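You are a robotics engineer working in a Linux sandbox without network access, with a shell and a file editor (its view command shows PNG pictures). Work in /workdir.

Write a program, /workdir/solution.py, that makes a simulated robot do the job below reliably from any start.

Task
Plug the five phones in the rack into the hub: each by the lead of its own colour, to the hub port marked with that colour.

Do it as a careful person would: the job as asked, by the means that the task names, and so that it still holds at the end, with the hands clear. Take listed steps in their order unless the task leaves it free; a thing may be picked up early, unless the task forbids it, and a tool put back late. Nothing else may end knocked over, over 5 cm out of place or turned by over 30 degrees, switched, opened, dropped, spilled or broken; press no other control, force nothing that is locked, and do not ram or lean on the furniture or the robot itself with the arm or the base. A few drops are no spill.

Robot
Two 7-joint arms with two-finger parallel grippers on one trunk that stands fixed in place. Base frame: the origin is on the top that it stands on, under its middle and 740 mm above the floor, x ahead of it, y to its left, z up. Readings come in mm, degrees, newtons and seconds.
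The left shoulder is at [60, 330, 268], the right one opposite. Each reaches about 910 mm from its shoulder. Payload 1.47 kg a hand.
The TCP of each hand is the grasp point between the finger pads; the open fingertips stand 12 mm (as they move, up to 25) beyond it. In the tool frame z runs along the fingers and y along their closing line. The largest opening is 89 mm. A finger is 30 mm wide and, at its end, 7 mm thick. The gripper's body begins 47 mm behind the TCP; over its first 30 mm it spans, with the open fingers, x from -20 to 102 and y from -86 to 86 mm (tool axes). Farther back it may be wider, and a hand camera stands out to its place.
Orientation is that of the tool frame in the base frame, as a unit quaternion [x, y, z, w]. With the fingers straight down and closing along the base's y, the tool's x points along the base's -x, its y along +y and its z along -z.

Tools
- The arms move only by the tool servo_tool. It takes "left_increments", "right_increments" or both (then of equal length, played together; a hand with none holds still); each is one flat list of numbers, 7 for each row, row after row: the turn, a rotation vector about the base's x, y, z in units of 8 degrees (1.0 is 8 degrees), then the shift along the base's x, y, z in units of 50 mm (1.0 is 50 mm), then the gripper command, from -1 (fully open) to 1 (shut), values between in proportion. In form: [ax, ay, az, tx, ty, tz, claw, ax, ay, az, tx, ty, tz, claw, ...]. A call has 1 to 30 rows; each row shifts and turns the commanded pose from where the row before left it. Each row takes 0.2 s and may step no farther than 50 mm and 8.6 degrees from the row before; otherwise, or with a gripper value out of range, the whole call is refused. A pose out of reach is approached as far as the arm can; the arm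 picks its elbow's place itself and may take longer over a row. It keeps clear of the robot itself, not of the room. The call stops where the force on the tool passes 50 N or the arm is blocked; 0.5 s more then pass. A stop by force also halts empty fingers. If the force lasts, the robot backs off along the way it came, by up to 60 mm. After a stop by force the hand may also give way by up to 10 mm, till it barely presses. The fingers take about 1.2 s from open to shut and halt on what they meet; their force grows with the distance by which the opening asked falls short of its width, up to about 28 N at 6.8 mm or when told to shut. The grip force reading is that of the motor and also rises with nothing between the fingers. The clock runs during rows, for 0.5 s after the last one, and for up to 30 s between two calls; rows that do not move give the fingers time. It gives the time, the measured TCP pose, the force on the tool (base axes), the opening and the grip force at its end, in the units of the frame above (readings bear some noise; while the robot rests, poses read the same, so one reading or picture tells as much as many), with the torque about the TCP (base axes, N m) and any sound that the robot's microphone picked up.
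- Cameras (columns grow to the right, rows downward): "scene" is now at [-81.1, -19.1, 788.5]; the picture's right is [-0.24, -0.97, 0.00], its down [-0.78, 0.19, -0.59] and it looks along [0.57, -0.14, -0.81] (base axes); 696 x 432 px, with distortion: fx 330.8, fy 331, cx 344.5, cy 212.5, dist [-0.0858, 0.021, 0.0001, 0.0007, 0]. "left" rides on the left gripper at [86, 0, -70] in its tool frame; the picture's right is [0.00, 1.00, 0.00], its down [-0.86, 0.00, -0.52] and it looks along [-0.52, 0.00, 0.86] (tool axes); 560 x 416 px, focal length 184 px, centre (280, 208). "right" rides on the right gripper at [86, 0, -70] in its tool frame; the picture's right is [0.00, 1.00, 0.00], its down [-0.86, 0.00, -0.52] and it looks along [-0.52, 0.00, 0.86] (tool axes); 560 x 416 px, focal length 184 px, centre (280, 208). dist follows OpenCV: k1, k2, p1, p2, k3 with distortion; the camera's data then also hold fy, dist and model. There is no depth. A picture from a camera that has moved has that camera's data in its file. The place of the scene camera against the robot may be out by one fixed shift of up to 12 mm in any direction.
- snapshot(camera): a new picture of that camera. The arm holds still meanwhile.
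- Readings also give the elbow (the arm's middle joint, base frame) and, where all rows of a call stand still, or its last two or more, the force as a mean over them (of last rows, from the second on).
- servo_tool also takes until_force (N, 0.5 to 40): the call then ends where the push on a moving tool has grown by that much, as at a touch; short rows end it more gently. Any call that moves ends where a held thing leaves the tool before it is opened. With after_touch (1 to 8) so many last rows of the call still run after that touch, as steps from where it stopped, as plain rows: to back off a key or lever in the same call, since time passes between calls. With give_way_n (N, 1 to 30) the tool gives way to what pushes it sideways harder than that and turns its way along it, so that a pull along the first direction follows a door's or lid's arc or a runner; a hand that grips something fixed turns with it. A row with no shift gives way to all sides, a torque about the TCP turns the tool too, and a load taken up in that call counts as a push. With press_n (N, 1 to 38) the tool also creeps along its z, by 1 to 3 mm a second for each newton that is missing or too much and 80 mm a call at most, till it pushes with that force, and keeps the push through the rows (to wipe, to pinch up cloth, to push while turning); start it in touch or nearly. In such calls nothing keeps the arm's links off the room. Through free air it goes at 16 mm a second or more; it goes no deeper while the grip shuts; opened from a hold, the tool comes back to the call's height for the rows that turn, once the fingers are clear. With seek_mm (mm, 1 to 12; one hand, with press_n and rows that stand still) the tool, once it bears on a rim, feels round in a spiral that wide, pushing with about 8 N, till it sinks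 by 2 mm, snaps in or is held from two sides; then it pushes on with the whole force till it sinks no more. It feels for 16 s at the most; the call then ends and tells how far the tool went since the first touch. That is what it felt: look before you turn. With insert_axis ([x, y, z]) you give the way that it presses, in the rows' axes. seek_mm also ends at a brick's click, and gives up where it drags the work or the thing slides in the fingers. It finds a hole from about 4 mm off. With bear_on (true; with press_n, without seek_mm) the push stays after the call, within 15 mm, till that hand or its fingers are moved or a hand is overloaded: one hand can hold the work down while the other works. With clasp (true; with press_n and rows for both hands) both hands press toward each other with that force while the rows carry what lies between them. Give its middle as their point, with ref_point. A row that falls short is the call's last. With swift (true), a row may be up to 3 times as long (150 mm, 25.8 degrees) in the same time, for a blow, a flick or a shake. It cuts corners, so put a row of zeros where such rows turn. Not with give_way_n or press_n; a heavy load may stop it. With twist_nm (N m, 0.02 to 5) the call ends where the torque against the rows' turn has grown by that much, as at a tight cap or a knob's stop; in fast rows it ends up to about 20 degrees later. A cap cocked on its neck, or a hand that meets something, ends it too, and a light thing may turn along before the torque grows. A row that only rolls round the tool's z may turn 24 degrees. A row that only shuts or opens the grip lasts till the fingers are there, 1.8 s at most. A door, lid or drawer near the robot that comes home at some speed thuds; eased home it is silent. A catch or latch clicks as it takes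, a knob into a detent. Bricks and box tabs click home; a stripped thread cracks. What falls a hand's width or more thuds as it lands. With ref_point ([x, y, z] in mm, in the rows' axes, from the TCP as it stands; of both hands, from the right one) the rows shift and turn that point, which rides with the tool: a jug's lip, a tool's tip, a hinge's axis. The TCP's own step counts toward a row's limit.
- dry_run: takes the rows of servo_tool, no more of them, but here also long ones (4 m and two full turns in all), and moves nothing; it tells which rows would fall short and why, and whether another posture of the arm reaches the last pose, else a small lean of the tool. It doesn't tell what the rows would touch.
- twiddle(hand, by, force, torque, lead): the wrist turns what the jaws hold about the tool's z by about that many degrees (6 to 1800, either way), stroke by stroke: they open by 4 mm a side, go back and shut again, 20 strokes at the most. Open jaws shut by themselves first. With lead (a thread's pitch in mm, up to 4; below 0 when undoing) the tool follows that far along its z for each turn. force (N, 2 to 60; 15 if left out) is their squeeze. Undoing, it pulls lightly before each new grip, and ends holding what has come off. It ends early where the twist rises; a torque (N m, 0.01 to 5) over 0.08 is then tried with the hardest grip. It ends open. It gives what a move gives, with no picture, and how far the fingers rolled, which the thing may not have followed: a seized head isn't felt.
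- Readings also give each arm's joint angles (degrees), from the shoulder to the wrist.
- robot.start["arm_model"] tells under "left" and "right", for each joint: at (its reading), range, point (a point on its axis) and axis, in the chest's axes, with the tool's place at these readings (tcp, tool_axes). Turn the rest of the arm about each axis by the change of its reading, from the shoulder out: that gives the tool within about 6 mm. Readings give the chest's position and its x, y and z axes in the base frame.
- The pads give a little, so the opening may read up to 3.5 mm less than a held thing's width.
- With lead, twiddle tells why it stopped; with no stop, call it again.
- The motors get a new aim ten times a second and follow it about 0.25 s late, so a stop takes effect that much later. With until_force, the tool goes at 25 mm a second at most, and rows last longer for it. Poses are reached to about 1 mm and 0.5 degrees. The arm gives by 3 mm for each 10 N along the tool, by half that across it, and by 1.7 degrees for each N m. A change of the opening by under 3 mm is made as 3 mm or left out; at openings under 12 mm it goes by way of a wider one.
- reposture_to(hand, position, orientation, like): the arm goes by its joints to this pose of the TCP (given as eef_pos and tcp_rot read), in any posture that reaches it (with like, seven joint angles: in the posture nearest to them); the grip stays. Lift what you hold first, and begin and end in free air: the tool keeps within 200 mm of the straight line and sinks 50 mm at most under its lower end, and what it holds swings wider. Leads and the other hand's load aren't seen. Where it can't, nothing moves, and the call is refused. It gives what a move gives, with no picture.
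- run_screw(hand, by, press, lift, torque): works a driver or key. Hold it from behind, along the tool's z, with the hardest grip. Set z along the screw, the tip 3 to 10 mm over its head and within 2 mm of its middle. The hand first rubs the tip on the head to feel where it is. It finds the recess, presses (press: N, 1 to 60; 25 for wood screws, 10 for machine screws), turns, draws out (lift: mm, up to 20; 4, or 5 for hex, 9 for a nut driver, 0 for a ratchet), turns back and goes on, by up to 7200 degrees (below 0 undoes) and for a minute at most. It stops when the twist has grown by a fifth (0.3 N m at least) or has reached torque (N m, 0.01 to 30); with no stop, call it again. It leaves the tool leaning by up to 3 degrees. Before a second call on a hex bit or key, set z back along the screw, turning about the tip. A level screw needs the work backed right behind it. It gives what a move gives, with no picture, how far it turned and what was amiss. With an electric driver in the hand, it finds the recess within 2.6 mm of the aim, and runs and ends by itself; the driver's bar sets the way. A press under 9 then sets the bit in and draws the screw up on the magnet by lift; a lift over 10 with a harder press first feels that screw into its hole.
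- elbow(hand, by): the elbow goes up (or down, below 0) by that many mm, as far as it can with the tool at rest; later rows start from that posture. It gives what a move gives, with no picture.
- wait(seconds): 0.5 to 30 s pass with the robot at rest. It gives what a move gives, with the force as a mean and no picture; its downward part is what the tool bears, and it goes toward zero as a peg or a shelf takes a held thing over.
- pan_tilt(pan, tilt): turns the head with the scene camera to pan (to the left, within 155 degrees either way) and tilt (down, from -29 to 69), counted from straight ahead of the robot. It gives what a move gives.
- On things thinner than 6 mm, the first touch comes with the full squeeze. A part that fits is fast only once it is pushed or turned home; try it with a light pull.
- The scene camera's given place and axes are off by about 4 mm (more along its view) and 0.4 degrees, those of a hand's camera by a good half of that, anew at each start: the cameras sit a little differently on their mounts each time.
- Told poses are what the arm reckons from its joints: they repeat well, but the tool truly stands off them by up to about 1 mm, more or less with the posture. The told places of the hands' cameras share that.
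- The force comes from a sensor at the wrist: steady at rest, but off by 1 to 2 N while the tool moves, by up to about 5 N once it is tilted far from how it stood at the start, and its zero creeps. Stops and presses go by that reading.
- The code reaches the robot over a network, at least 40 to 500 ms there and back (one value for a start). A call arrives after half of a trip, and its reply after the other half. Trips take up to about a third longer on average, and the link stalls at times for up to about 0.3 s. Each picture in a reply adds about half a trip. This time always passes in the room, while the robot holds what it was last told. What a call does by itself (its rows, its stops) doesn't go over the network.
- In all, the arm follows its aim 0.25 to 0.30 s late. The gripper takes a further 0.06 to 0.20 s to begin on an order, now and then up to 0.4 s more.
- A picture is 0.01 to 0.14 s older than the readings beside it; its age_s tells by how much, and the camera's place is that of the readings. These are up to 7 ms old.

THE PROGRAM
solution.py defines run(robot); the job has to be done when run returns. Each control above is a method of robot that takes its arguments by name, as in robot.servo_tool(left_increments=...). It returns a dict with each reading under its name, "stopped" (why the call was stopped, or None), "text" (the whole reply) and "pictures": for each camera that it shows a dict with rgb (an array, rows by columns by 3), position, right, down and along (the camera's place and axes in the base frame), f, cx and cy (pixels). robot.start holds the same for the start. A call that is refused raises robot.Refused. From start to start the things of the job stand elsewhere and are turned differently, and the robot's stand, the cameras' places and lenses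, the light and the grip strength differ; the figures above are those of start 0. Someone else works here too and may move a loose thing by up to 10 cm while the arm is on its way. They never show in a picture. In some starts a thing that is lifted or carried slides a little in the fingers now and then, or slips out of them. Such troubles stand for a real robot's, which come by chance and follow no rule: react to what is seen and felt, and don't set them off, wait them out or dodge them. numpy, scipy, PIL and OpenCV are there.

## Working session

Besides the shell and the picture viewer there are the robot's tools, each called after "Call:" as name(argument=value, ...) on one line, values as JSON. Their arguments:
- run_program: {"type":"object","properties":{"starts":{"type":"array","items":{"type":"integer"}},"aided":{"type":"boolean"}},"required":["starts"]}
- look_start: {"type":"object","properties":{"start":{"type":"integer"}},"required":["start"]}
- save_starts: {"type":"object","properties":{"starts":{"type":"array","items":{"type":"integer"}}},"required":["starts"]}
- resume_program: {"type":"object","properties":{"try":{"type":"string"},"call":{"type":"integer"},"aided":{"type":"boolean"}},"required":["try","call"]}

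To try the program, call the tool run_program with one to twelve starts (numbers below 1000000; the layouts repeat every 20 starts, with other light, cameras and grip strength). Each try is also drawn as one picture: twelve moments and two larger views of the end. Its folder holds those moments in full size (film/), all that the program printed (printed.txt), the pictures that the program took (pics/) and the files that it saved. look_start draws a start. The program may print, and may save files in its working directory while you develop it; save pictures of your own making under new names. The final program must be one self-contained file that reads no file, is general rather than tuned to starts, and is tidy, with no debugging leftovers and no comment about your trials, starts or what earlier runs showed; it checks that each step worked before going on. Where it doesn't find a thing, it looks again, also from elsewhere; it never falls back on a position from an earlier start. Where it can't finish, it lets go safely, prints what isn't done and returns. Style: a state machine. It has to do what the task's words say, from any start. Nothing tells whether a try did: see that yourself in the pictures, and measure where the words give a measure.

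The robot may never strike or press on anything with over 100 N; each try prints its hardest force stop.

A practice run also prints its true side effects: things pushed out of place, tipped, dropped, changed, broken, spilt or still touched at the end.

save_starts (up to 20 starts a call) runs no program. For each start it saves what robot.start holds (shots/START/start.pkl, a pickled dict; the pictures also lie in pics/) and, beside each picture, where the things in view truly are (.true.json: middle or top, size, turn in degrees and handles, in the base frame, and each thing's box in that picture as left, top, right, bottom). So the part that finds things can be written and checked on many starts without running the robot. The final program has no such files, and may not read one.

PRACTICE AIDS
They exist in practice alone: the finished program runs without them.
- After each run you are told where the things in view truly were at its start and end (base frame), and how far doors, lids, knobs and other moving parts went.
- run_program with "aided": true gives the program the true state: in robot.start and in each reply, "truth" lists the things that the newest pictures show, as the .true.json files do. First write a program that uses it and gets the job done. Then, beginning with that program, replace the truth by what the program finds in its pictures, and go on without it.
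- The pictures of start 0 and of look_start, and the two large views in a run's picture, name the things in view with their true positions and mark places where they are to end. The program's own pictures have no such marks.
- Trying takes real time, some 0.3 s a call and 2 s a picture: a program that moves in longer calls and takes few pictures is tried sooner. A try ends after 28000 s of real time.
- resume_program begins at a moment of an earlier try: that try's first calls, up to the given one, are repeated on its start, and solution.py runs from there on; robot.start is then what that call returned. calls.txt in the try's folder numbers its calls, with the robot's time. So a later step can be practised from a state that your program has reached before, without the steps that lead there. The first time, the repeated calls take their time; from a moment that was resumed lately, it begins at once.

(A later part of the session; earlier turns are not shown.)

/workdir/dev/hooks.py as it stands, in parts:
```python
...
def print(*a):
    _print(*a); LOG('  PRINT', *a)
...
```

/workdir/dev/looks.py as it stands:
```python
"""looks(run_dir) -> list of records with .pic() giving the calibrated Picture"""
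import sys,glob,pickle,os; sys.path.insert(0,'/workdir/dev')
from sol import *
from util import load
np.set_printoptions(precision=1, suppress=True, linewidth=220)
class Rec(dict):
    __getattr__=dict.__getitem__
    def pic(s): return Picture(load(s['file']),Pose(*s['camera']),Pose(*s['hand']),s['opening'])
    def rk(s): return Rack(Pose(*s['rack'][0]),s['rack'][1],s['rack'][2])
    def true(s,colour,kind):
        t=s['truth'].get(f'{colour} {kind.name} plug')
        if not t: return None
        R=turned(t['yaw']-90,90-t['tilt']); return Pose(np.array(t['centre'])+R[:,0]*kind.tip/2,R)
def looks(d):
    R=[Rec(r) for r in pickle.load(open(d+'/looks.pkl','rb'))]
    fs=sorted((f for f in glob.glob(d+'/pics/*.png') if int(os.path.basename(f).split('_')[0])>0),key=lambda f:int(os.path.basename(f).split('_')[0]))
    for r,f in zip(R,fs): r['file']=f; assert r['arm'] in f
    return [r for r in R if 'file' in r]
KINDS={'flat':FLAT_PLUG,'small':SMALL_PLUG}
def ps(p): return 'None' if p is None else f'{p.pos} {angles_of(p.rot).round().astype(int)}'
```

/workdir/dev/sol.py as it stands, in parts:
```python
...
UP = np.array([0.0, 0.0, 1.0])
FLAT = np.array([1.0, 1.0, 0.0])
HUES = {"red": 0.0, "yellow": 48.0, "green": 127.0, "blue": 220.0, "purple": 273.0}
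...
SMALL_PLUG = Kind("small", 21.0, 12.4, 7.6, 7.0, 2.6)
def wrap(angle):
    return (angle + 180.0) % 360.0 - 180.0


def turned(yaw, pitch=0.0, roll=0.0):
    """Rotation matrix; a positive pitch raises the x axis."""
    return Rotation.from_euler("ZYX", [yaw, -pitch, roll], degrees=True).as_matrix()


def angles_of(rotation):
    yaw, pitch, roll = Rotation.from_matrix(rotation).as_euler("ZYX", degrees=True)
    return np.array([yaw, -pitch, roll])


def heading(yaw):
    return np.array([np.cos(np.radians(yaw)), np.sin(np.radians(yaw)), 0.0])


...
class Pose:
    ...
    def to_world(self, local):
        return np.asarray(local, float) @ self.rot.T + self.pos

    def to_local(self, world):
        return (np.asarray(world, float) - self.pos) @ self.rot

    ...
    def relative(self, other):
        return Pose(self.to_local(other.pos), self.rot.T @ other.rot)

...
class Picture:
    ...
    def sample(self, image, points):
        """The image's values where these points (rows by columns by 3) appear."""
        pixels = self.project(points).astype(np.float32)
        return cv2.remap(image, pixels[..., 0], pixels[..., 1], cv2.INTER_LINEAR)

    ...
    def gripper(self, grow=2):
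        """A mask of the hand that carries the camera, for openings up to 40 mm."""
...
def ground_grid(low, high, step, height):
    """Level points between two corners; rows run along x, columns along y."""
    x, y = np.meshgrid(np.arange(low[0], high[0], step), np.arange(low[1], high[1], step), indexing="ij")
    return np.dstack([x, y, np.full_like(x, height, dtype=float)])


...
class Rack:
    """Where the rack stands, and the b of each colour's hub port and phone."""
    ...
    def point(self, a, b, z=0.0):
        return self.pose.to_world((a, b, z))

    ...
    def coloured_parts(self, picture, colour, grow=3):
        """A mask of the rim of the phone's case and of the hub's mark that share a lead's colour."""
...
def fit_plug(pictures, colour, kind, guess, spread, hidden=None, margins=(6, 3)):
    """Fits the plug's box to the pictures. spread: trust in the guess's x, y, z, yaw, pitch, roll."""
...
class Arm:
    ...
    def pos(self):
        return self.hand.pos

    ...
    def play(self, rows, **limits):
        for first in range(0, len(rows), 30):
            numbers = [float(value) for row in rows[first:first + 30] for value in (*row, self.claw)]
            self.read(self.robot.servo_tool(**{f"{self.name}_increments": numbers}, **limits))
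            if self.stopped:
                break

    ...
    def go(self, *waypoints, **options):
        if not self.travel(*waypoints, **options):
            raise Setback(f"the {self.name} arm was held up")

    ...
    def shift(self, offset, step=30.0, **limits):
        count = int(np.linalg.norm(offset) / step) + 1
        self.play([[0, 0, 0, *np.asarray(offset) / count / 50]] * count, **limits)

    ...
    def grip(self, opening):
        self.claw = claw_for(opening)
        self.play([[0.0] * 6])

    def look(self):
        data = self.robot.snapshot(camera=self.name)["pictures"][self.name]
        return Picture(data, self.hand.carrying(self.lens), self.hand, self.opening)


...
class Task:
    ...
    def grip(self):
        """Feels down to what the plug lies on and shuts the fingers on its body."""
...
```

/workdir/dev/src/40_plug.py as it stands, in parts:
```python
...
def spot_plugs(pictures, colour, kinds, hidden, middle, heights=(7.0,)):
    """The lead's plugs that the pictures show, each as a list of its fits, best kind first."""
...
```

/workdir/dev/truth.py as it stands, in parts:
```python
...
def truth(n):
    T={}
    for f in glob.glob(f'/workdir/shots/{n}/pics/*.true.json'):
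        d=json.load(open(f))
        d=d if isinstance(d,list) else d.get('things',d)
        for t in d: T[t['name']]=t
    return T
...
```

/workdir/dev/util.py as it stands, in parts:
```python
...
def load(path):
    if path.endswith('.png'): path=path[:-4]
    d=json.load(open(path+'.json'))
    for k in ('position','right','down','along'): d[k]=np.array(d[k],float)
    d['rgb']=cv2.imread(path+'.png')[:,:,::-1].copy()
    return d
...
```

View /workdir/runs/014_start8/film.png

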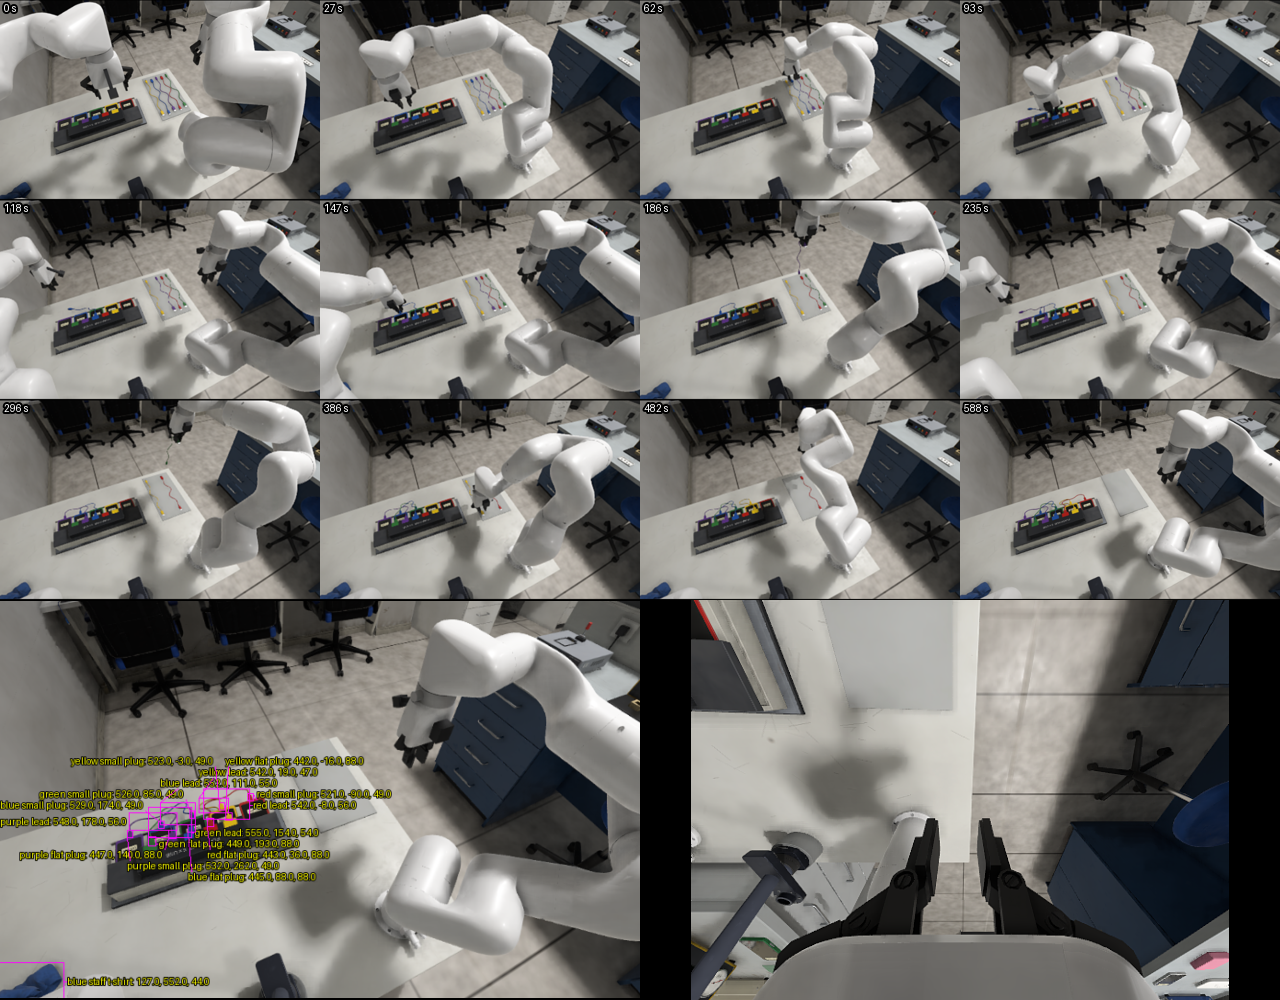

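```bash
cd /workdir && cat > dev/t20.py <<'E'
from looks import *
L=looks('runs/014_start1')
for r in L[:30]: print(r.n,r.where[:2],r.job,r.file.split('/')[-1])
E
python dev/t20.py; cat dev/mont.py
```

```text
2 ['calibrate', 'survey'] None 003_left.png
4 ['calibrate', 'survey'] None 005_left.png
7 ['calibrate', 'survey'] None 009_left.png
10 ['calibrate', 'survey'] None 012_left.png
13 ['calibrate', 'survey'] None 017_right.png
15 ['calibrate', 'survey'] None 019_right.png
18 ['calibrate', 'survey'] None 023_right.png
21 ['calibrate', 'survey'] None 026_right.png
23 ['overlook', 'map_leads'] None 030_right.png
25 ['overlook', 'find'] ('blue', 'flat') 032_right.png
27 ['find', 'run'] ('blue', 'flat') 034_right.png
30 ['inspect', 'run'] ('blue', 'flat') 038_right.png
32 ['inspect', 'run'] ('blue', 'flat') 040_right.png
34 ['inspect', 'run'] ('blue', 'flat') 043_right.png
47 ['overlook', 'find'] ('blue', 'flat') 060_right.png
49 ['find', 'run'] ('blue', 'flat') 063_right.png
52 ['inspect', 'run'] ('blue', 'flat') 067_right.png
54 ['inspect', 'run'] ('blue', 'flat') 069_right.png
56 ['inspect', 'run'] ('blue', 'flat') 072_right.png
62 ['look_at_hold', 'grip'] ('blue', 'flat') 079_right.png
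67 ['aim', 'run'] ('blue', 'flat') 086_right.png
69 ['look_at_hold', 'aim'] ('blue', 'flat') 088_right.png
113 ['release', 'run'] ('blue', 'flat') 137_right.png
116 ['overlook', 'find'] ('blue', 'small') 141_left.png
118 ['find', 'run'] ('blue', 'small') 143_left.png
121 ['inspect', 'run'] ('blue', 'small') 147_left.png
123 ['inspect', 'run'] ('blue', 'small') 149_left.png
125 ['inspect', 'run'] ('blue', 'small') 151_left.png
136 ['overlook', 'find'] ('blue', 'small') 164_left.png
138 ['find', 'run'] ('blue', 'small') 166_left.png
import sys,cv2,numpy as np
out=sys.argv[1]; cols=int(sys.argv[2]); sc=float(sys.argv[3]); fs=sys.argv[4:]
ims=[cv2.imread(f) for f in fs]
h=max(i.shape[0] for i in ims); w=max(i.shape[1] for i in ims)
o=[]
for i,f in zip(ims,fs):
    c=np.zeros((h,w,3),np.uint8); c[:i.shape[0],:i.shape[1]]=i
    c=cv2.resize(c,None,fx=sc,fy=sc,interpolation=cv2.INTER_CUBIC if sc>1 else cv2.INTER_AREA)
    cv2.putText(c,f.split('/')[-1][:-4],(3,12),0,0.4,(0,255,255),1); o.append(c)
while len(o)%cols: o.append(np.zeros_like(o[0]))
cv2.imwrite(out,np.vstack([np.hstack(o[i:i+cols]) for i in range(0,len(o),cols)]))
```

```bash
cd /workdir && P=runs/014_start1/pics; python dev/mont.py /tmp/m.png 2 1.2 $P/030_right.png $P/032_right.png $P/034_right.png $P/143_left.png $P/151_left.png $P/166_left.png
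```

```text
(no output)
```

View /tmp/m.png

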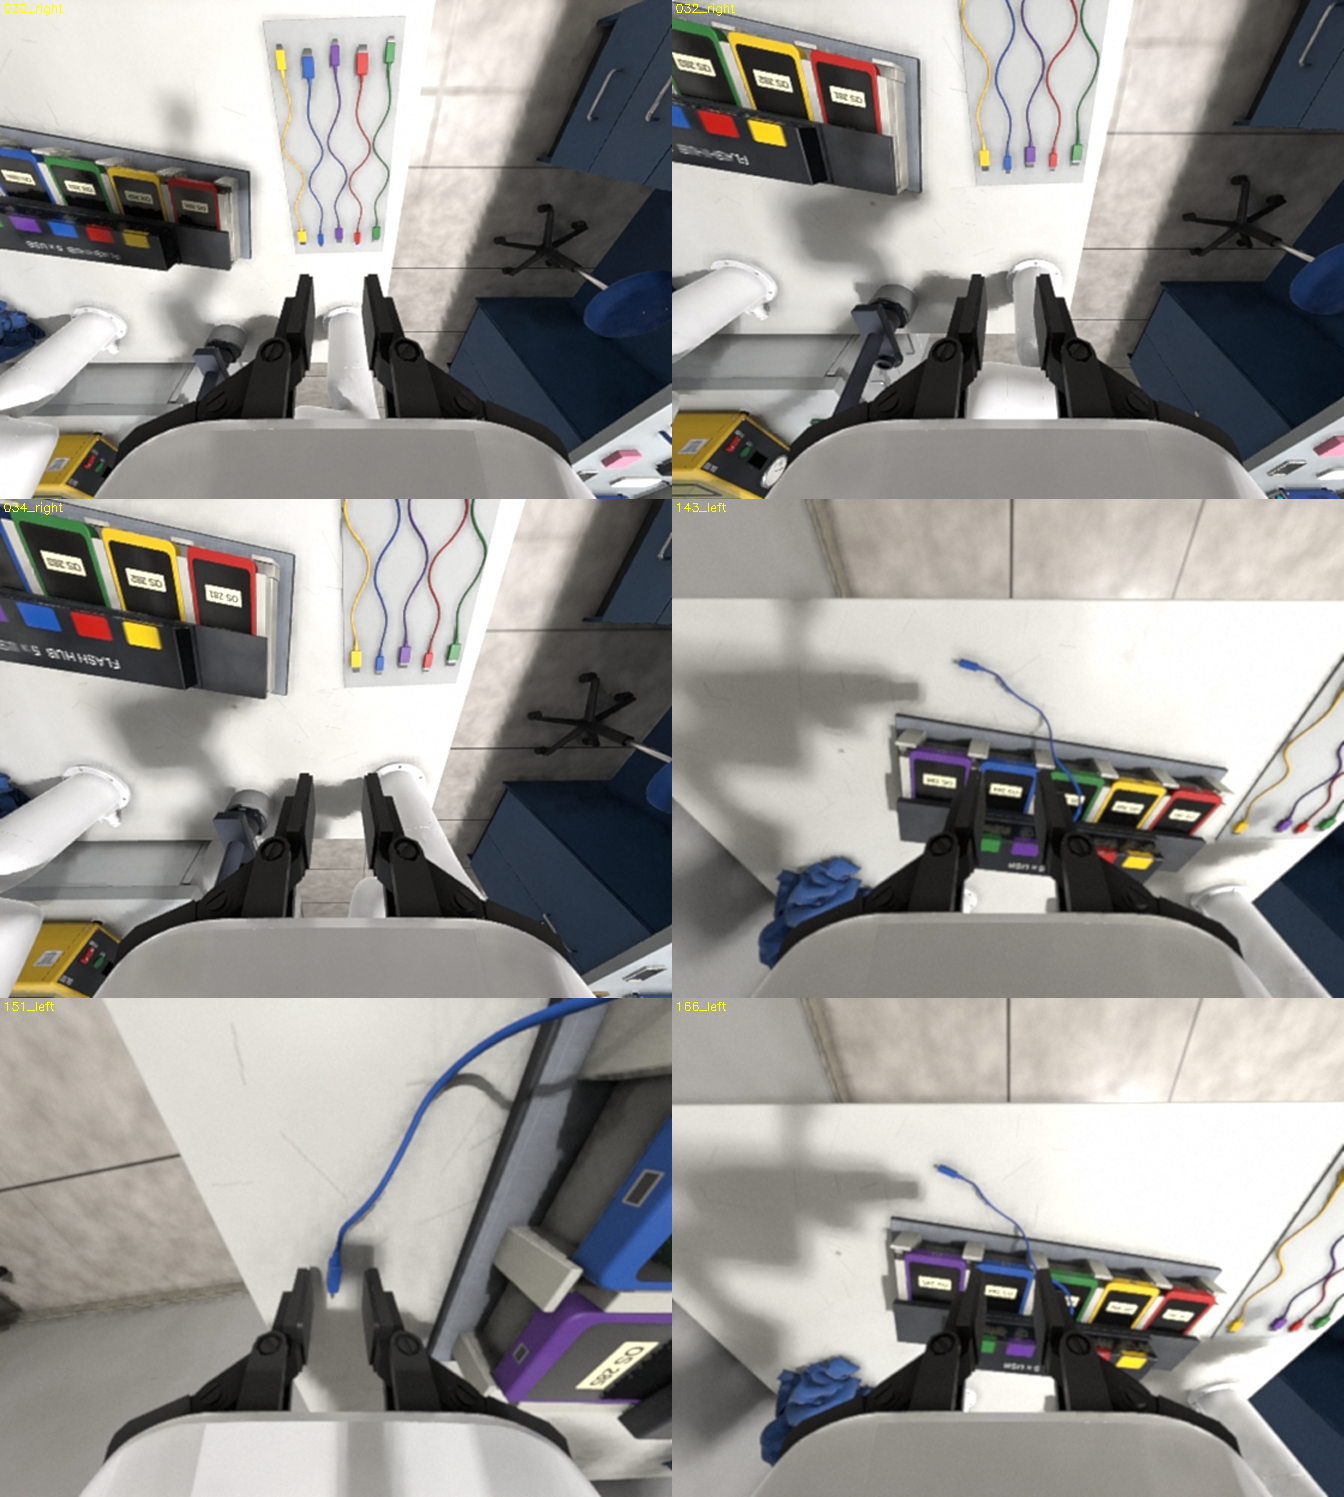

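```bash
cd /workdir && cat > dev/t21.py <<'E'
from looks import *
import glob
for d in sorted(glob.glob('runs/014_start*')):
    L=looks(d); r=[r for r in L if 'map_leads' in r.where][0]; p=r.pic(); rack=r.rk()
    mid=p.hand.pos*FLAT+(20,0,0)
    out=[]
    for c in HUES:
        hidden=[p.gripper()|rack.coloured_parts(p,c)]
        pl=spot_plugs([p],c,[SMALL_PLUG],hidden,mid)
        tr=[r.true(c,k) for k in KINDS.values()]
        s=''
        for f in pl:
            e=min([np.linalg.norm((f[0].pose.pos-t.pos)[:2]) for t in tr if t] or [99])
            s+=f' {f[0].misfit:.2f}'+('' if e<15 else f'!{f[0].pose.pos[:2].round()}')
        out.append(c[0]+s)
    print(d[-8:],' | '.join(out))
E
python dev/t21.py
cat > dev/t22.py <<'E'
from looks import *
import sys
ims=[]
for a in sys.argv[2:]:
    d,c,k=a.split(':')
    L=looks('runs/'+d)
    for r in [r for r in L if r.job==(c,k) and r.where[:2]==['look_at_hold','aim']][:1]:
        im=cv2.imread(r.file)[110:330,170:390]; im=cv2.resize(im,None,fx=1.9,fy=1.9,interpolation=cv2.INTER_CUBIC); cv2.putText(im,a,(3,14),0,0.5,(0,255,255),1); ims.append(im)
while len(ims)%3: ims.append(ims[0]*0)
cv2.imwrite(sys.argv[1],np.vstack([np.hstack(ims[i:i+3]) for i in range(0,len(ims),3)]))
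E
python dev/t22.py /tmp/m.png 014_start10:yellow:small 014_start12:yellow:small 014_start13:yellow:small 014_start8:yellow:small 014_start10:green:small 014_start8:green:small
```

```text
4_start0 r 0.05 0.12 | y 0.03 0.09 | g 0.04 0.10 | b 0.09 0.13 0.21![ 441. -309.] 0.21![ 390. -321.] | p 0.04 0.10
4_start1 r 0.05 0.12 | y 0.04 0.09 0.21![ 422. -241.] | g 0.04 0.08 | b 0.06 0.10 0.12 0.19![ 394. -270.] | p 0.04 0.10
_start10 r 0.06 0.12 | y 0.05 0.09 0.23![ 530. -184.] | g 0.05 0.09 | b 0.09 0.13 0.23![ 428. -242.] 0.24![ 530. -249.] | p 0.05 0.12
_start11 r 0.05 0.12 | y 0.03 0.09 | g 0.03 0.08 | b 0.06 0.12 0.20![ 435. -284.] | p 0.03 0.10
_start12 r 0.06 0.12 | y 0.05 0.10 | g 0.06 0.09 | b 0.09 0.13 0.18![ 493. -256.] 0.24![ 441. -271.] | p 0.06 0.12
_start13 r 0.05 0.12 | y 0.03 0.09 | g 0.03 0.09 | b 0.06 0.13 0.23![ 310. -265.] 0.24![ 433. -273.] | p 0.04 0.10
4_start2 r 0.06 0.12 | y 0.04 0.09 | g 0.04 0.08 | b 0.08 0.13 0.21![ 365. -257.] | p 0.04 0.10
4_start4 r 0.05 0.12 | y 0.04 0.09 | g 0.04 0.08 | b 0.07 0.13 0.21![ 376. -232.] 0.22![ 445. -247.] | p 0.04 0.09
4_start6 r 0.06 0.11 | y 0.04 0.09 | g 0.05 0.09 | b 0.08 0.14 | p 0.05 0.10
4_start7 r 0.06 0.11 | y 0.03 0.08 | g 0.04 0.08 | b 0.07 0.13 | p 0.03 0.11
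4_start8 r 0.05 0.13 | y 0.04 0.09 | g 0.04 0.09 | b 0.07 0.13 0.21![ 393. -308.] | p 0.03 0.11
4_start9 r 0.06 0.12 | y 0.03 0.08 | g 0.04 0.08 | b 0.07 0.13 0.24![ 406. -249.] 0.24![ 354. -256.] | p 0.04 0.10
```

View /tmp/m.png

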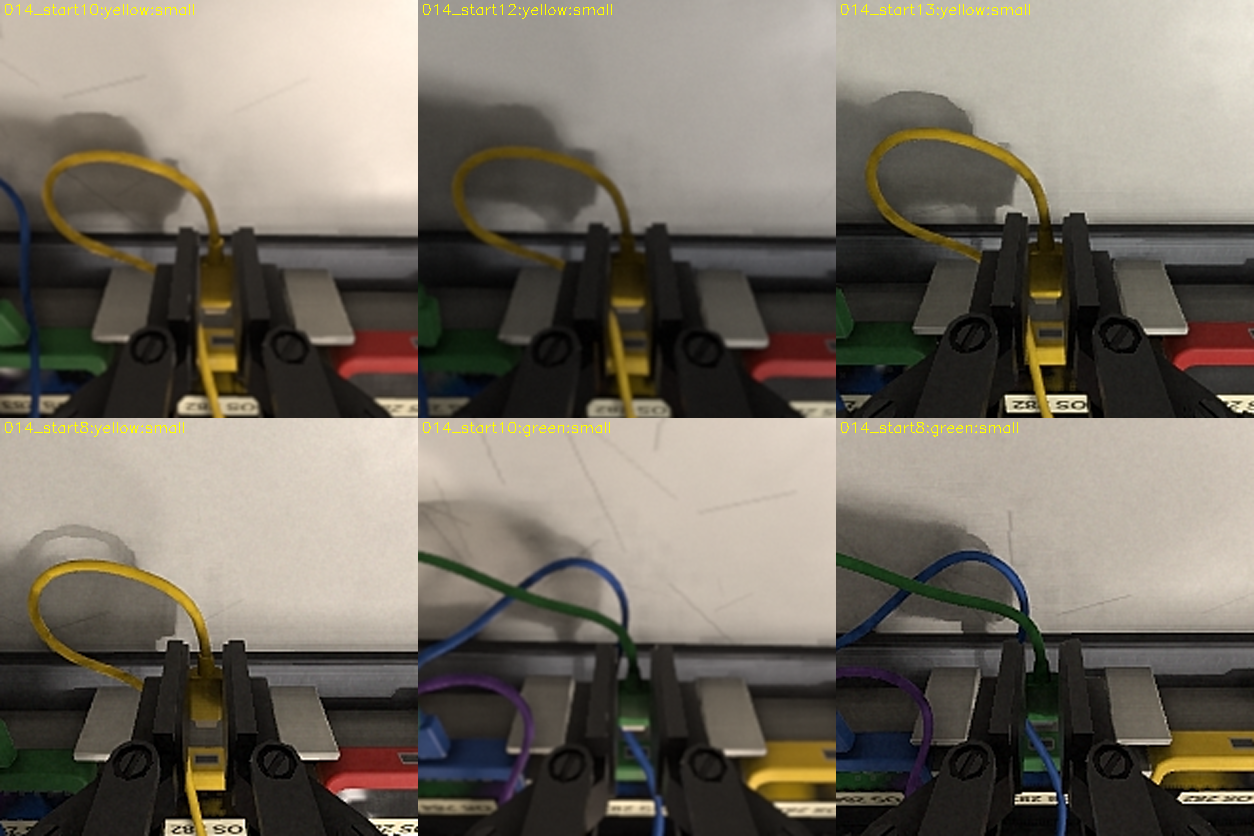

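```bash
cd /workdir && for s in 10 12 13; do awk '/GRIP yellow small/,/RELEASE yellow small/' runs/014_start$s/log.txt | cut -c1-200; done; grep -h -A1 "socket" runs/014_start*/log.txt | grep socket | cut -d']' -f2- | cut -c1-30 | tr '\n' ' '
```

```text
[408 570s] GRIP yellow small r [ 582.7 -106.3   49.7] [ 10  33  15 104 -11  45 -87]
[417 581s]    inhand [ -8.4  -1.  -20.1] [0 3 0] 0.15 true [ -7.6  -0.3 -21.2] [0 0 0] 12.5
[417 581s]    held [ -8.4   0.  -21. ] [0 2 0] 12.5 True z 45.2
[417 581s] CARRY yellow small r [ 580.8 -103.3   45.2] [ 10  33  15 104 -11  44 -86]
[418 587s] AIM yellow small r [558.4  28.9  72.5] [38 38 -3 90  2 52 29]
[420 589s]    inhand [ -8.5  -0.8 -19. ] [ 0 -2  0] 0.16 true [ -8.3   1.3 -22. ] [0 0 0] 12.7
[420 589s]    socket None [array([-1.8,  2. ]), None, None, None]
[420 589s] PUSH yellow small r [511.6  60.6  70.6] [42 36 -2 94  3 52 34]
[428 598s]    probe [0. 0.] False touch [-1.7  0.1 -0.4] end [-2.1  0.1  1. ] F 0.2:0 -1.1:1 -1.7:4 -1.8:6 -1.9:8 -2.1:12
[435 606s]    probe [0. 1.] False touch [-1.8 -0.5  1.1] end [-2.  -0.5  1.6] F -1.6:1 -1.8:6 -1.8:7 -1.9:9 -2.0:13
[443 614s]    probe [0.8 0.5] False touch [-1.8  0.1  0.2] end [-2.3 -0.4  1.9] F -1.8:3 -2.0:5 -2.1:7 -2.2:11 -2.3:13
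[453 624s]    probe [1.2 0. ] False touch [-1.9  1.  -0.3] end [-2.3  0.4  0.8] F -1.9:3 -2.0:5 -2.1:7 -2.2:11 -2.3:13
[461 632s]    probe [-0.8 -1. ] False touch [-2.1 -1.2 -1.4] end [-2.5 -1.5 -0.7] F -2.1:3 -2.2:5 -2.3:8 -2.4:11 -2.5:13
[469 640s]    probe [ 0.5 -1.8] False touch [-2.   0.4 -1.9] end [-2.3 -0.4 -0.4] F -2.0:3 -2.1:5 -2.2:7 -2.2:11 -2.3:13
[479 650s]    probe [1.  1.2] False touch [-2.   0.4  1. ] end [-2.4  0.   2. ] F -1.9:2 -2.0:6 -2.3:8 -2.3:10 -2.4:13
[491 662s]    probe [-1.5  0.2] True touch [-1.8 -2.3 -0.2] end [-9.  -3.3  0.2] F -1.8:3 -2.8:5 -3.2:6 -3.4:8 -3.8:10 -4.7:11 -4.8:13 -6.2:14 -9.0:12
[491 662s] RELEASE yellow small r [484.2  55.   69.5] [ 43  32  -1 101   2  50  36]
[338 473s] GRIP yellow small r [ 634.  -136.7   49.5] [  -1   41   24   92  -20   51 -101]
[344 481s]    inhand [ -8.3  -0.6 -18.5] [ 0 15  0] 0.17 true [ -7.6   0.  -21. ] [0 0 0] 12.4
[344 481s]    held [ -8.3   0.  -20.9] [0 3 0] 12.4 True z 46.0
[344 481s] CARRY yellow small r [ 632.5 -134.9   46. ] [  -1   41   24   94  -21   50 -101]
[345 487s] AIM yellow small r [589.3 -19.   70.9] [28 38  3 91 -2 52 26]
[347 489s]    inhand [ -8.5  -0.5 -16.4] [ 0 17  0] 0.26 true [ -8.5   0.1 -21.3] [0 0 0] 12.8
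[347 489s]    socket None [array([0. , 2.2]), None, None, None]
[347 489s] PUSH yellow small r [544.8  13.1  69.8] [32 36  4 94 -2 53 31]
[355 498s]    probe [0. 0.] False touch [-3.4  0.1 -0.8] end [-3.3 -0.6  0.4] F 0.3:-0 -1.5:0 -3.3:2 -3.4:4 -3.3:9
[361 504s]    probe [0.  0.5] False touch [-3.2 -0.6  0.4] end [-3.4 -0.6  0.8] F -3.1:1 -3.2:5 -3.4:8 -3.4:10
[368 511s]    probe [0.8 0.5] False touch [-3.3 -0.2  0.4] end [-3.7 -0.2  0.9] F -3.2:1 -3.3:5 -3.5:8 -3.7:12
[376 519s]    probe [1.  0.2] False touch [-3.4  0.4  0.1] end [-3.7  0.2  1.2] F -3.4:4 -3.5:6 -3.6:9 -3.7:12
[383 526s]    probe [0.2 1.8] False touch [-3.4 -0.1  2.2] end [-3.9 -0.4  2.8] F -3.3:2 -3.4:6 -3.5:8 -3.8:11 -3.9:14
[394 536s]    probe [-0.8 -1.2] True touch [-3.4 -0.9 -1.6] end [-10.3  -2.6  -0.4] F -3.4:3 -4.1:5 -4.2:7 -4.3:10 -5.2:11 -6.2:13 -6.3:15 -7.3:16 -10.3:14
[394 536s] RELEASE yellow small r [515.1   7.9  68.7] [ 32  31   4 102  -2  50  33]
[357 478s] GRIP yellow small r [ 606.7 -116.5   48.9] [-13  44  42  97 -35  53 -75]
[364 485s]    inhand [ -8.8  -0.6 -21.5] [0 2 0] 0.18 true [ -7.1   0.6 -22.4] [0 0 0] 12.8
[364 485s]    held [ -8.8  -0.  -21.2] [0 1 0] 12.8 True z 46.4
[364 485s] CARRY yellow small r [ 605.6 -113.4   46.4] [-12  44  41  97 -35  53 -75]
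[365 490s] AIM yellow small r [577.7  17.5  74. ] [ 17  42  22  86 -18  56  39]
[367 492s]    inhand [ -8.8  -0.4 -20.1] [ 0 -1  0] 0.27 true [ -9.3   0.  -22.9] [ 0 -1  0] 12.5
[367 492s]    socket None [array([-2.8,  0. ]), None, None, None]
[367 492s] PUSH yellow small r [531.9  49.2  70.8] [ 20  39  23  92 -18  53  45]
[374 500s]    probe [0. 0.] False touch [ 0.   0.1 -0.7] end [-0.4 -0.3  0.2] F 0.6:1 0.0:4 0.1:6 -0.3:10 -0.4:13
[383 507s]    probe [0.  0.5] True touch [-0.4 -0.8  1.3] end [-5.5 -1.8  1.3] F 0.2:1 -0.4:4 -1.7:5 -2.3:6 -3.2:8 -5.5:8
[383 507s] RELEASE yellow small r [507.7  45.4  71. ] [ 20  35  24  98 -17  51  45]
    socket [ 0.8 -0.5] [None,      socket [ 0.5 -0.2] [None,      socket None [array([0.8, 0     socket [1.8 1.8] [array([3     socket [0. 1.] [None, None     socket [0.5 0.2] [None, ar     socket [-0.5  0. ] [None,      socket None [array([2.8, 1     socket None [array([-1.8,      socket [-2.2  1.2] [None,      socket None [None, array([     socket [ 0.2 -0.2] [None,      socket None [array([-0.5,      socket [-0.5  1.2] [array(     socket None [None, None, N     socket [0.2 0.2] [None, ar     socket [0.8 1. ] [None, No     socket None [array([2.8, 2     socket None [array([0. , 2     socket [-1.   0.8] [None,      socket [0.  0.5] [None, ar     socket [0. 1.] [None, None     socket None [array([0., 1.     socket None [array([-2.8,      socket [-1.5  0. ] [None,      socket [1.  0.5] [None, ar     socket [0.8 0. ] [None, No     socket None [array([-2. ,      socket [0.5 0.2] [array([0     socket [-0.2 -0.5] [None,      socket [0.2 0.2] [None, ar     socket [0.  0.2] [None, No     socket None [None, array([     socket None [None, None, N     socket None [array([2.2, 1     socket None [array([1.8, 1     socket [0.8 1.5] [None, No     socket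 [-0.2 -0.2] [None,      socket [ 0.  -1.2] [None,      socket None [array([0.8, 0     socket [-1.2 -1. ] [array(     socket [-0.2  0.8] [None,      socket [0.2 1. ] [None, ar     socket [0.2 0.2] [None, No     socket None [array([-0.2,      socket [0.8 0.8] [array([1     socket [0.  0.5] [None, No     socket [-0.8  1. ] [None,      socket [-0.8  0. ] [None,  
```

```bash
cd /workdir && cat > dev/events.py <<'E'
from looks import *
import sys
for d in sorted(sum([glob.glob(f'/workdir/runs/{a}_start*') for a in sys.argv[1:]],[]),key=lambda d:int(d.split('start')[1])):
    if not os.path.exists(d+'/looks.pkl'): continue
    L=looks(d); last={}; begun=set(); out=[]; first={}
    for r in L:
        for name,t in r.truth.items():
            c=np.array(t['centre']); col=name.split()[0]
            if name in last and 'lead' not in name and (col not in begun or 'plug' not in name) and np.linalg.norm(c-last[name])>6: out.append(f'{r.n}:{name} {(c-last[name]).round()}')
            last[name]=c
        if r.job and r.where[0] in('look_at_hold',) or (r.job and r.where[0]=='inspect' and r.hand[0][2]<70): begun.add(r.job[0])
        if r.where[0]=='look_at_hold' and r.held:
            t=r.true(r.job[0],KINDS[r.held[0]])
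            if t:
                h=Pose(*r.hand).relative(t)
                if r.where[1]=='grip': first[r.job]=h
                elif r.job in first:
                    dp=h.pos-first[r.job].pos; da=angles_of(h.rot)-angles_of(first[r.job].rot)
                    if np.abs(dp).max()>2.0 or abs(da[1])>4.5: out.append(f'{r.n}:slid {r.job} {dp} {da[1]:.0f}')
    print(d.split('/')[-1],'; '.join(out)[:600])
E
python dev/events.py 014; python - <<'E'
import json,glob
print([t['name'] for t in (lambda j: j if isinstance(j,list) else j.get('things',j))(json.load(open(glob.glob('/workdir/shots/0/pics/*scene.true.json')[0])))])
E
```

```text
014_start0 49:cased phone [-15. 175.   0.]; 69:cased phone [-15. 175.   0.]; 71:cased phone [  8. -87.   0.]; 74:cased phone [-8. 87.  0.]; 87:cased phone [  8. -87.   0.]; 151:cased phone [-7. 87.  0.]; 211:cased phone [  7. -87.   0.]; 234:cased phone [  15. -176.    0.]; 236:cased phone [-7. 88.  0.]; 239:cased phone [  7. -88.   0.]; 252:cased phone [-7. 88.  0.]; 291:cased phone [  14. -175.    0.]; 309:cased phone [-7. 87.  0.]; 332:cased phone [  7. -87.   0.]; 350:cased phone [-7. 87.  0.]; 411:cased phone [  8. -88.   0.]; 450:cased phone [-7. 88.  0.]; 455:cased phone [-14. 176.   0.]
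014_start1 27:cased phone [ -63. -346.    0.]; 69:cased phone [ 32. 173.   0.]; 116:cased phone [ 31. 173.   0.]; 118:cased phone [-16. -87.   0.]; 121:cased phone [16. 87.  0.]; 138:cased phone [-16. -87.   0.]; 141:cased phone [16. 87.  0.]; 148:cased phone [-16. -87.   0.]; 151:cased phone [16. 87.  0.]; 168:cased phone [-16. -87.   0.]; 171:cased phone [16. 87.  0.]
014_start2 27:cased phone [ -43. -350.    0.]; 48:cased phone [ 21. 175.   0.]; 70:cased phone [ 21. 175.   0.]; 72:cased phone [-10. -88.   0.]; 75:cased phone [10. 88.  0.]; 89:cased phone [-10. -88.   0.]; 118:cased phone [11. 88.  0.]; 140:cased phone [-11. -88.   0.]; 140:slid ('purple', 'flat') [-0.5 -0.1 -2.1] -4; 165:cased phone [11. 88.  0.]; 224:cased phone [-11. -88.   0.]; 248:cased phone [ -21. -174.    0.]; 250:cased phone [11. 87.  0.]; 253:cased phone [-11. -87.   0.]; 267:cased phone [11. 87.  0.]; 291:cased phone [ 21. 175.   0.]; 293:cased phone [ -42. -350.    0.]; 311:cased phone [10
014_start4 32:cased phone [  91. -340.    0.]; 50:cased phone [-46. 170.   0.]; 72:cased phone [-45. 170.   0.]; 74:cased phone [ 23. -85.   0.]; 77:cased phone [-23.  85.   0.]; 91:cased phone [ 23. -85.   0.]; 110:cased phone [-22.  85.   0.]; 133:cased phone [ 22. -85.   0.]; 155:cased phone [-22.  85.   0.]; 210:cased phone [ 23. -85.   0.]; 233:cased phone [  46. -170.    0.]; 235:cased phone [-23.  85.   0.]; 238:cased phone [ 23. -85.   0.]; 256:cased phone [-23.  85.   0.]; 259:cased phone [  45. -170.    0.]; 261:cased phone [-22.  85.   0.]; 303:cased phone [-23.  85.   0.]; 306:cased phone [ 2
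014_start6 47:cased phone [  5. 176.   0.]; 69:cased phone [  5. 176.   0.]; 71:cased phone [ -3. -88.   0.]; 74:cased phone [ 3. 88.  0.]; 87:cased phone [ -3. -88.   0.]; 108:cased phone [  -7. -264.    0.]; 128:cased phone [  7. 264.   0.]; 151:cased phone [ 3. 88.  0.]; 213:cased phone [ -3. -88.   0.]; 239:cased phone [  -4. -176.    0.]; 241:cased phone [ 2. 88.  0.]; 244:cased phone [ -2. -88.   0.]; 258:cased phone [ 2. 88.  0.]; 282:cased phone [  -5. -176.    0.]; 302:cased phone [ 3. 88.  0.]; 324:cased phone [ -2. -88.   0.]; 343:cased phone [ 2. 88.  0.]; 403:cased phone [ -2. -88.   0.]; 44
014_start7 50:cased phone [  5. 176.   0.]; 50:slid ('blue', 'flat') [ 0.8  1.1 -0.3] -10; 115:cased phone [ 3. 88.  0.]; 120:cased phone [ -3. -88.   0.]; 156:cased phone [  -6. -176.    0.]; 175:cased phone [  6. 176.   0.]; 198:cased phone [ 2. 88.  0.]; 201:cased phone [ -2. -88.   0.]; 231:cased phone [ 2. 88.  0.]; 256:cased phone [ 3. 88.  0.]; 279:cased phone [ -3. -88.   0.]; 282:cased phone [  -5. -176.    0.]; 284:cased phone [ 3. 88.  0.]; 287:cased phone [  -6. -176.    0.]; 291:cased phone [  6. 176.   0.]; 300:cased phone [ -3. -88.   0.]; 339:cased phone [ -3. -88.   0.]; 344:cased phone 
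014_start8 48:cased phone [  6. 176.   0.]; 71:cased phone [  5. 176.   0.]; 73:cased phone [ -3. -88.   0.]; 76:cased phone [ 3. 88.  0.]; 90:cased phone [ -3. -88.   0.]; 159:cased phone [ 3. 88.  0.]; 217:cased phone [ -2. -88.   0.]; 240:cased phone [  -5. -176.    0.]; 242:cased phone [ 3. 88.  0.]; 245:cased phone [ -3. -88.   0.]; 258:cased phone [ 3. 88.  0.]; 283:cased phone [  -5. -176.    0.]; 302:cased phone [ 2. 88.  0.]; 326:cased phone [ -2. -88.   0.]; 345:cased phone [ 2. 88.  0.]; 404:cased phone [ -3. -88.   0.]; 442:cased phone [ 3. 88.  0.]; 447:cased phone [  5. 176.   0.]
014_start9 27:cased phone [ -58. -347.    0.]; 47:cased phone [ 29. 174.   0.]; 73:cased phone [ 29. 173.   0.]; 75:cased phone [-15. -87.   0.]; 78:cased phone [15. 87.  0.]; 92:cased phone [-15. -87.   0.]; 111:cased phone [ -44. -261.    0.]; 129:cased phone [ 44. 261.   0.]; 159:cased phone [14. 86.  0.]; 214:cased phone [-15. -86.   0.]; 243:cased phone [15. 86.  0.]; 255:cased phone [ -58. -347.    0.]; 260:cased phone [15. 87.  0.]; 274:cased phone [ 43. 260.   0.]; 286:cased phone [ -58. -347.    0.]; 290:cased phone [ 58. 347.   0.]; 292:cased phone [ -58. -347.    0.]; 295:cased phone [15. 87. 
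014_start10 48:cased phone [  12. -175.    0.]; 67:cased phone [-12. 175.   0.]; 69:cased phone [  6. -87.   0.]; 72:cased phone [-6. 87.  0.]; 85:cased phone [  6. -87.   0.]; 106:cased phone [-6. 87.  0.]; 111:cased phone [  24. -351.    0.]; 128:cased phone [-18. 264.   0.]; 152:cased phone [-6. 87.  0.]; 211:cased phone [  6. -87.   0.]; 239:cased phone [  13. -176.    0.]; 241:cased phone [-6. 88.  0.]; 244:cased phone [  6. -88.   0.]; 263:cased phone [-6. 88.  0.]; 266:cased phone [  12. -176.    0.]; 268:cased phone [-6. 88.  0.]; 279:cased phone [-6. 88.  0.]; 359:cased phone [-13. 175.   0.]; 36
014_start11 50:cased phone [-35. 172.   0.]; 77:cased phone [-36. 173.   0.]; 79:cased phone [ 18. -87.   0.]; 82:cased phone [-18.  87.   0.]; 96:cased phone [ 18. -87.   0.]; 117:cased phone [  54. -258.    0.]; 135:cased phone [-54. 258.   0.]; 158:cased phone [-17.  87.   0.]; 218:cased phone [ 18. -86.   0.]; 242:cased phone [  36. -172.    0.]; 244:cased phone [-18.  86.   0.]; 247:cased phone [ 18. -86.   0.]; 260:cased phone [-18.  86.   0.]; 281:cased phone [  35. -172.    0.]; 299:cased phone [-17.  86.   0.]; 321:cased phone [ 18. -86.   0.]; 339:cased phone [-18.  86.   0.]; 399:cased phone [ 
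014_start12 25:cased phone [  23. -351.    0.]; 47:cased phone [-12. 175.   0.]; 71:cased phone [-5. 88.  0.]; 90:cased phone [  5. -88.   0.]; 110:cased phone [-6. 88.  0.]; 115:cased phone [  18. -263.    0.]; 135:cased phone [-12. 175.   0.]; 155:cased phone [-6. 88.  0.]; 198:cased phone [-6. 88.  0.]; 218:cased phone [  6. -88.   0.]; 242:cased phone [  12. -175.    0.]; 244:cased phone [-6. 87.  0.]; 247:cased phone [  11. -175.    0.]; 249:cased phone [-11. 175.   0.]; 283:cased phone [-6. 88.  0.]; 285:cased phone [  17. -263.    0.]; 305:cased phone [-5. 88.  0.]; 329:cased phone [  6. -88.   0.]
014_start13 27:cased phone [  29. -350.    0.]; 47:cased phone [-14. 175.   0.]; 47:slid ('blue', 'flat') [-2.4  1.3 -0.5] 0; 67:cased phone [-15. 175.   0.]; 69:cased phone [  7. -87.   0.]; 72:cased phone [-7. 87.  0.]; 85:cased phone [  7. -87.   0.]; 106:cased phone [-7. 87.  0.]; 131:cased phone [  7. -87.   0.]; 159:cased phone [-7. 87.  0.]; 167:cased phone [  29. -350.    0.]; 171:cased phone [-29. 350.   0.]; 177:cased phone [  29. -350.    0.]; 184:cased phone [-29. 350.   0.]; 243:cased phone [  7. -87.   0.]; 267:cased phone [  16. -176.    0.]; 269:cased phone [-8. 88.  0.]; 272:cased phone [
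['green lead', 'green flat plug', 'green small plug', 'red lead', 'red flat plug', 'red small plug', 'purple lead', 'purple flat plug', 'purple small plug', 'blue lead', 'blue flat plug', 'blue small plug', 'yellow lead', 'yellow flat plug', 'yellow small plug', 'flashing hub']
```

```bash
cd /workdir && cat > dev/t23.py <<'E'
from looks import *
L=looks('runs/014_start8')
out=[]
for r in [r for r in L if r.job==('blue','small') and r.where[0]=='inspect'][:3]:
    p=r.pic(); rack=r.rk()
    row=[]
    for z in (44,56):
        g=rack.pose.to_world(ground_grid((90,-10),(190,200),0.4,z))
        im=np.clip(p.sample(p.rgb,g),0,255).astype(np.uint8)[::-1,::-1,::-1].copy()
        for a in (116,126,136,146): cv2.line(im,(0,int((190-a)/0.4)),(30,int((190-a)/0.4)),(0,255,255),1)
        for b in (0,44,88,132,176): cv2.line(im,(int((200-b)/0.4),0),(int((200-b)/0.4),20),(0,255,255),1)
        row.append(im)
    out.append(np.hstack(row)); print(rack.pose.to_local(p.camera.pos))
cv2.imwrite('/tmp/m.png',np.vstack(out))
E
python dev/t23.py
```

```text
[247.7 106.3 161.2]
[154.  142.6 158.8]
[182.2  77.4 117.3]
```

View /tmp/m.png

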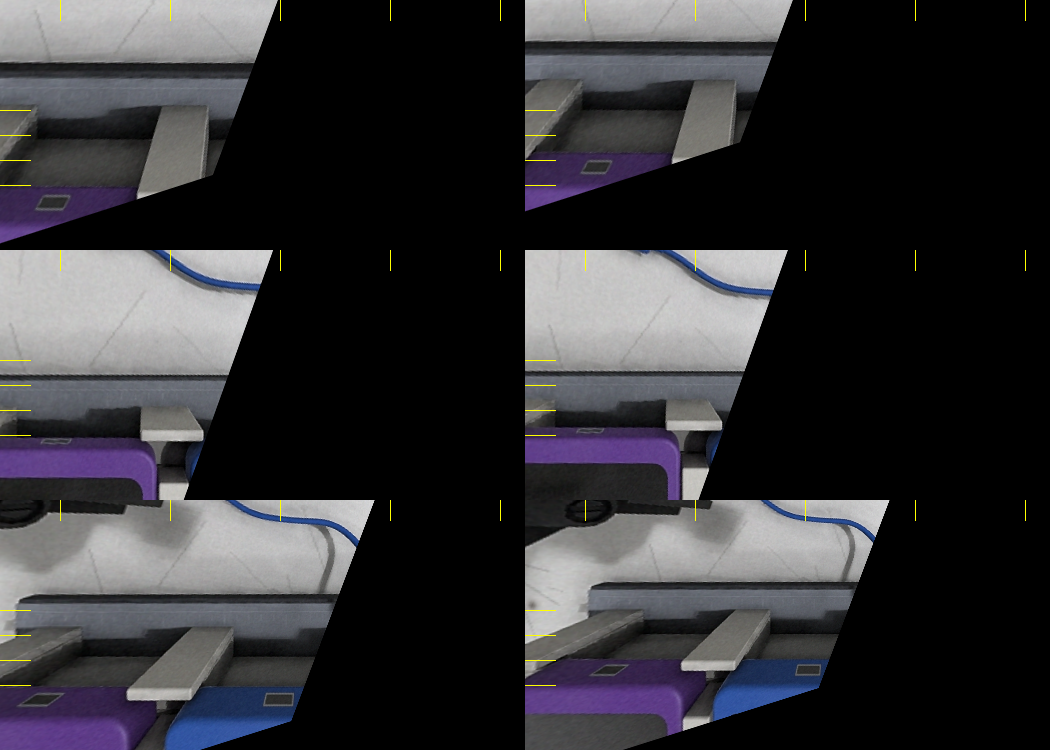

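```bash
cd /workdir && sed -i "s/if name in last and 'lead' not in name/if name in last and 'lead' not in name and 'phone' not in name/" dev/events.py && python dev/events.py 014 013 012 011
```

```text
014_start0 
014_start1 
014_start2 140:slid ('purple', 'flat') [-0.5 -0.1 -2.1] -4
013_start3 349:flashing hub [38. -3.  9.]
014_start4 
013_start5 
014_start6 
014_start7 50:slid ('blue', 'flat') [ 0.8  1.1 -0.3] -10; 397:slid ('yellow', 'small') [2.5 0.5 0.4] -3
014_start8 
014_start9 
014_start10 
014_start11 
014_start12 
014_start13 47:slid ('blue', 'flat') [-2.4  1.3 -0.5] 0; 288:slid ('green', 'small') [-2.2  0.4 -0. ] -1; 367:slid ('yellow', 'small') [-2.2 -0.5 -0.5] -0
```

```bash
cd /workdir && cat dev/build.sh; grep -n "" runs/014_start1/calls.txt | sed -n '150,160p' | cut -c1-200
cat > dev/shim.py <<'E'
# ---- dev shim for resumed experiments
import pickle as _pk, sys as _sys
def resumed(robot, run_dir):
    R=_pk.load(open('/workdir/runs/'+run_dir+'/looks.pkl','rb'))
    st=dict(robot.wait(seconds=0.5)); pics={}
    class Rob:
        Refused=robot.Refused
        def __getattr__(s,k): return getattr(robot,k)
    rob=Rob(); rob.start=st
    st['pictures']={n:dict(position=[0,0,0],right=[1,0,0],down=[0,1,0],along=[0,0,1]) for n in('left','right')}
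    t=Task(rob)
    for arm in (t.left,t.right):
        r=[r for r in R if r['arm']==arm.name][-1]; arm.lens=Pose(*r['hand']).relative(Pose(*r['camera']))
    r=R[-1]; t.rack=Rack(Pose(*r['rack'][0]),r['rack'][1],r['rack'][2])
    return t
def goto(arm,pos,rot,step=12,turn=6,**k):
    rv=Rotation.from_matrix(rot@arm.hand.rot.T).as_rotvec(degrees=True); d=np.asarray(pos)-arm.pos
    n=int(max(np.linalg.norm(d)/step,np.linalg.norm(rv)/turn))+1
    arm.play([[*rv/n/8,*d/n/50]]*n,**k)
def measure(arm,colour,kind,pose):
    pics=[];yaw=arm.yaw+wrap(pose.yaw-arm.yaw)
    for x,y,z in((-45,50,85),(-45,-50,85),(6,0,45)):
        g=pose.pos+turned(yaw)@(x,y,z); arm.go((g*FLAT+max(g[2],arm.pos[2])*UP,yaw),(g,yaw),step=25); pics.append(arm.look())
    h=[p.gripper() for p in pics]
    pl=spot_plugs(pics[:2],colour,[kind],h[:2],pose.pos*FLAT); pl.sort(key=lambda f:np.linalg.norm(f[0].pose.pos-pose.pos)); p0=pl[0][0].pose
    fits=[fit_plug(pics,colour,kind,Pose(p0.pos,turned(p0.yaw,0,r)),(10,10,10,30,30,30),h) for r in(-60,0,60)]
    print('measure',[(f.pose.pos.round(1).tolist(),angles_of(f.pose.rot).round().tolist(),round(f.misfit,3)) for f in fits])
    return min(fits,key=lambda f:f.misfit).pose
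E
cat > dev/e9.py <<'E'
def run(robot):
    t=resumed(robot,'014_start1'); arm=t.left; arm.claw=1.0
    print(arm.pos,arm.yaw,arm.opening)
    p0=arm.pos.copy(); yaw=arm.yaw
    spot=t.rack.point(185,150,0)
    for sign in (-1,1):
        goto(arm,spot+130*UP,turned(yaw))
        goto(arm,spot+130*UP,turned(yaw,0,sign*85)); print('rolled',arm.pos,angles_of(arm.hand.rot),arm.stopped)
        robot.wait(seconds=1); robot.snapshot(camera='scene')
        goto(arm,spot+130*UP,turned(yaw)); goto(arm,p0+2*UP,turned(yaw))
        arm.grip(28); arm.shift(30*UP)
        pose=measure(arm,'blue',SMALL_PLUG,Pose(p0*FLAT+7*UP-8*heading(yaw),turned(yaw)))
        yaw=arm.yaw+wrap(pose.yaw-arm.yaw); p0=(pose.pos+8.5*heading(yaw))*FLAT+25.5*UP
        arm.go((p0+20*UP,yaw),(p0,yaw),step=10); arm.grip(0); print('opening',arm.opening)
E
bash dev/build.sh; cat dev/sol.py dev/shim.py dev/e9.py > solution.py
```

```text
#!/bin/bash
cd /workdir; cat dev/src/*.py > dev/sol.py
if [ "$1" = dev ]; then cat dev/sol.py dev/hooks.py $2 > solution.py; elif [ "$1" = final ]; then cp dev/sol.py solution.py; fi
150:150 253.0 s servo_tool
151:151 253.2 s snapshot
152:152 255.4 s servo_tool
153:153 255.6 s snapshot
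154:154 257.9 s servo_tool
155:155 258.0 s snapshot
156:156 259.5 s servo_tool
157:157 262.2 s servo_tool
158:158 263.2 s servo_tool
159:159 264.7 s servo_tool
160:160 266.9 s servo_tool
```

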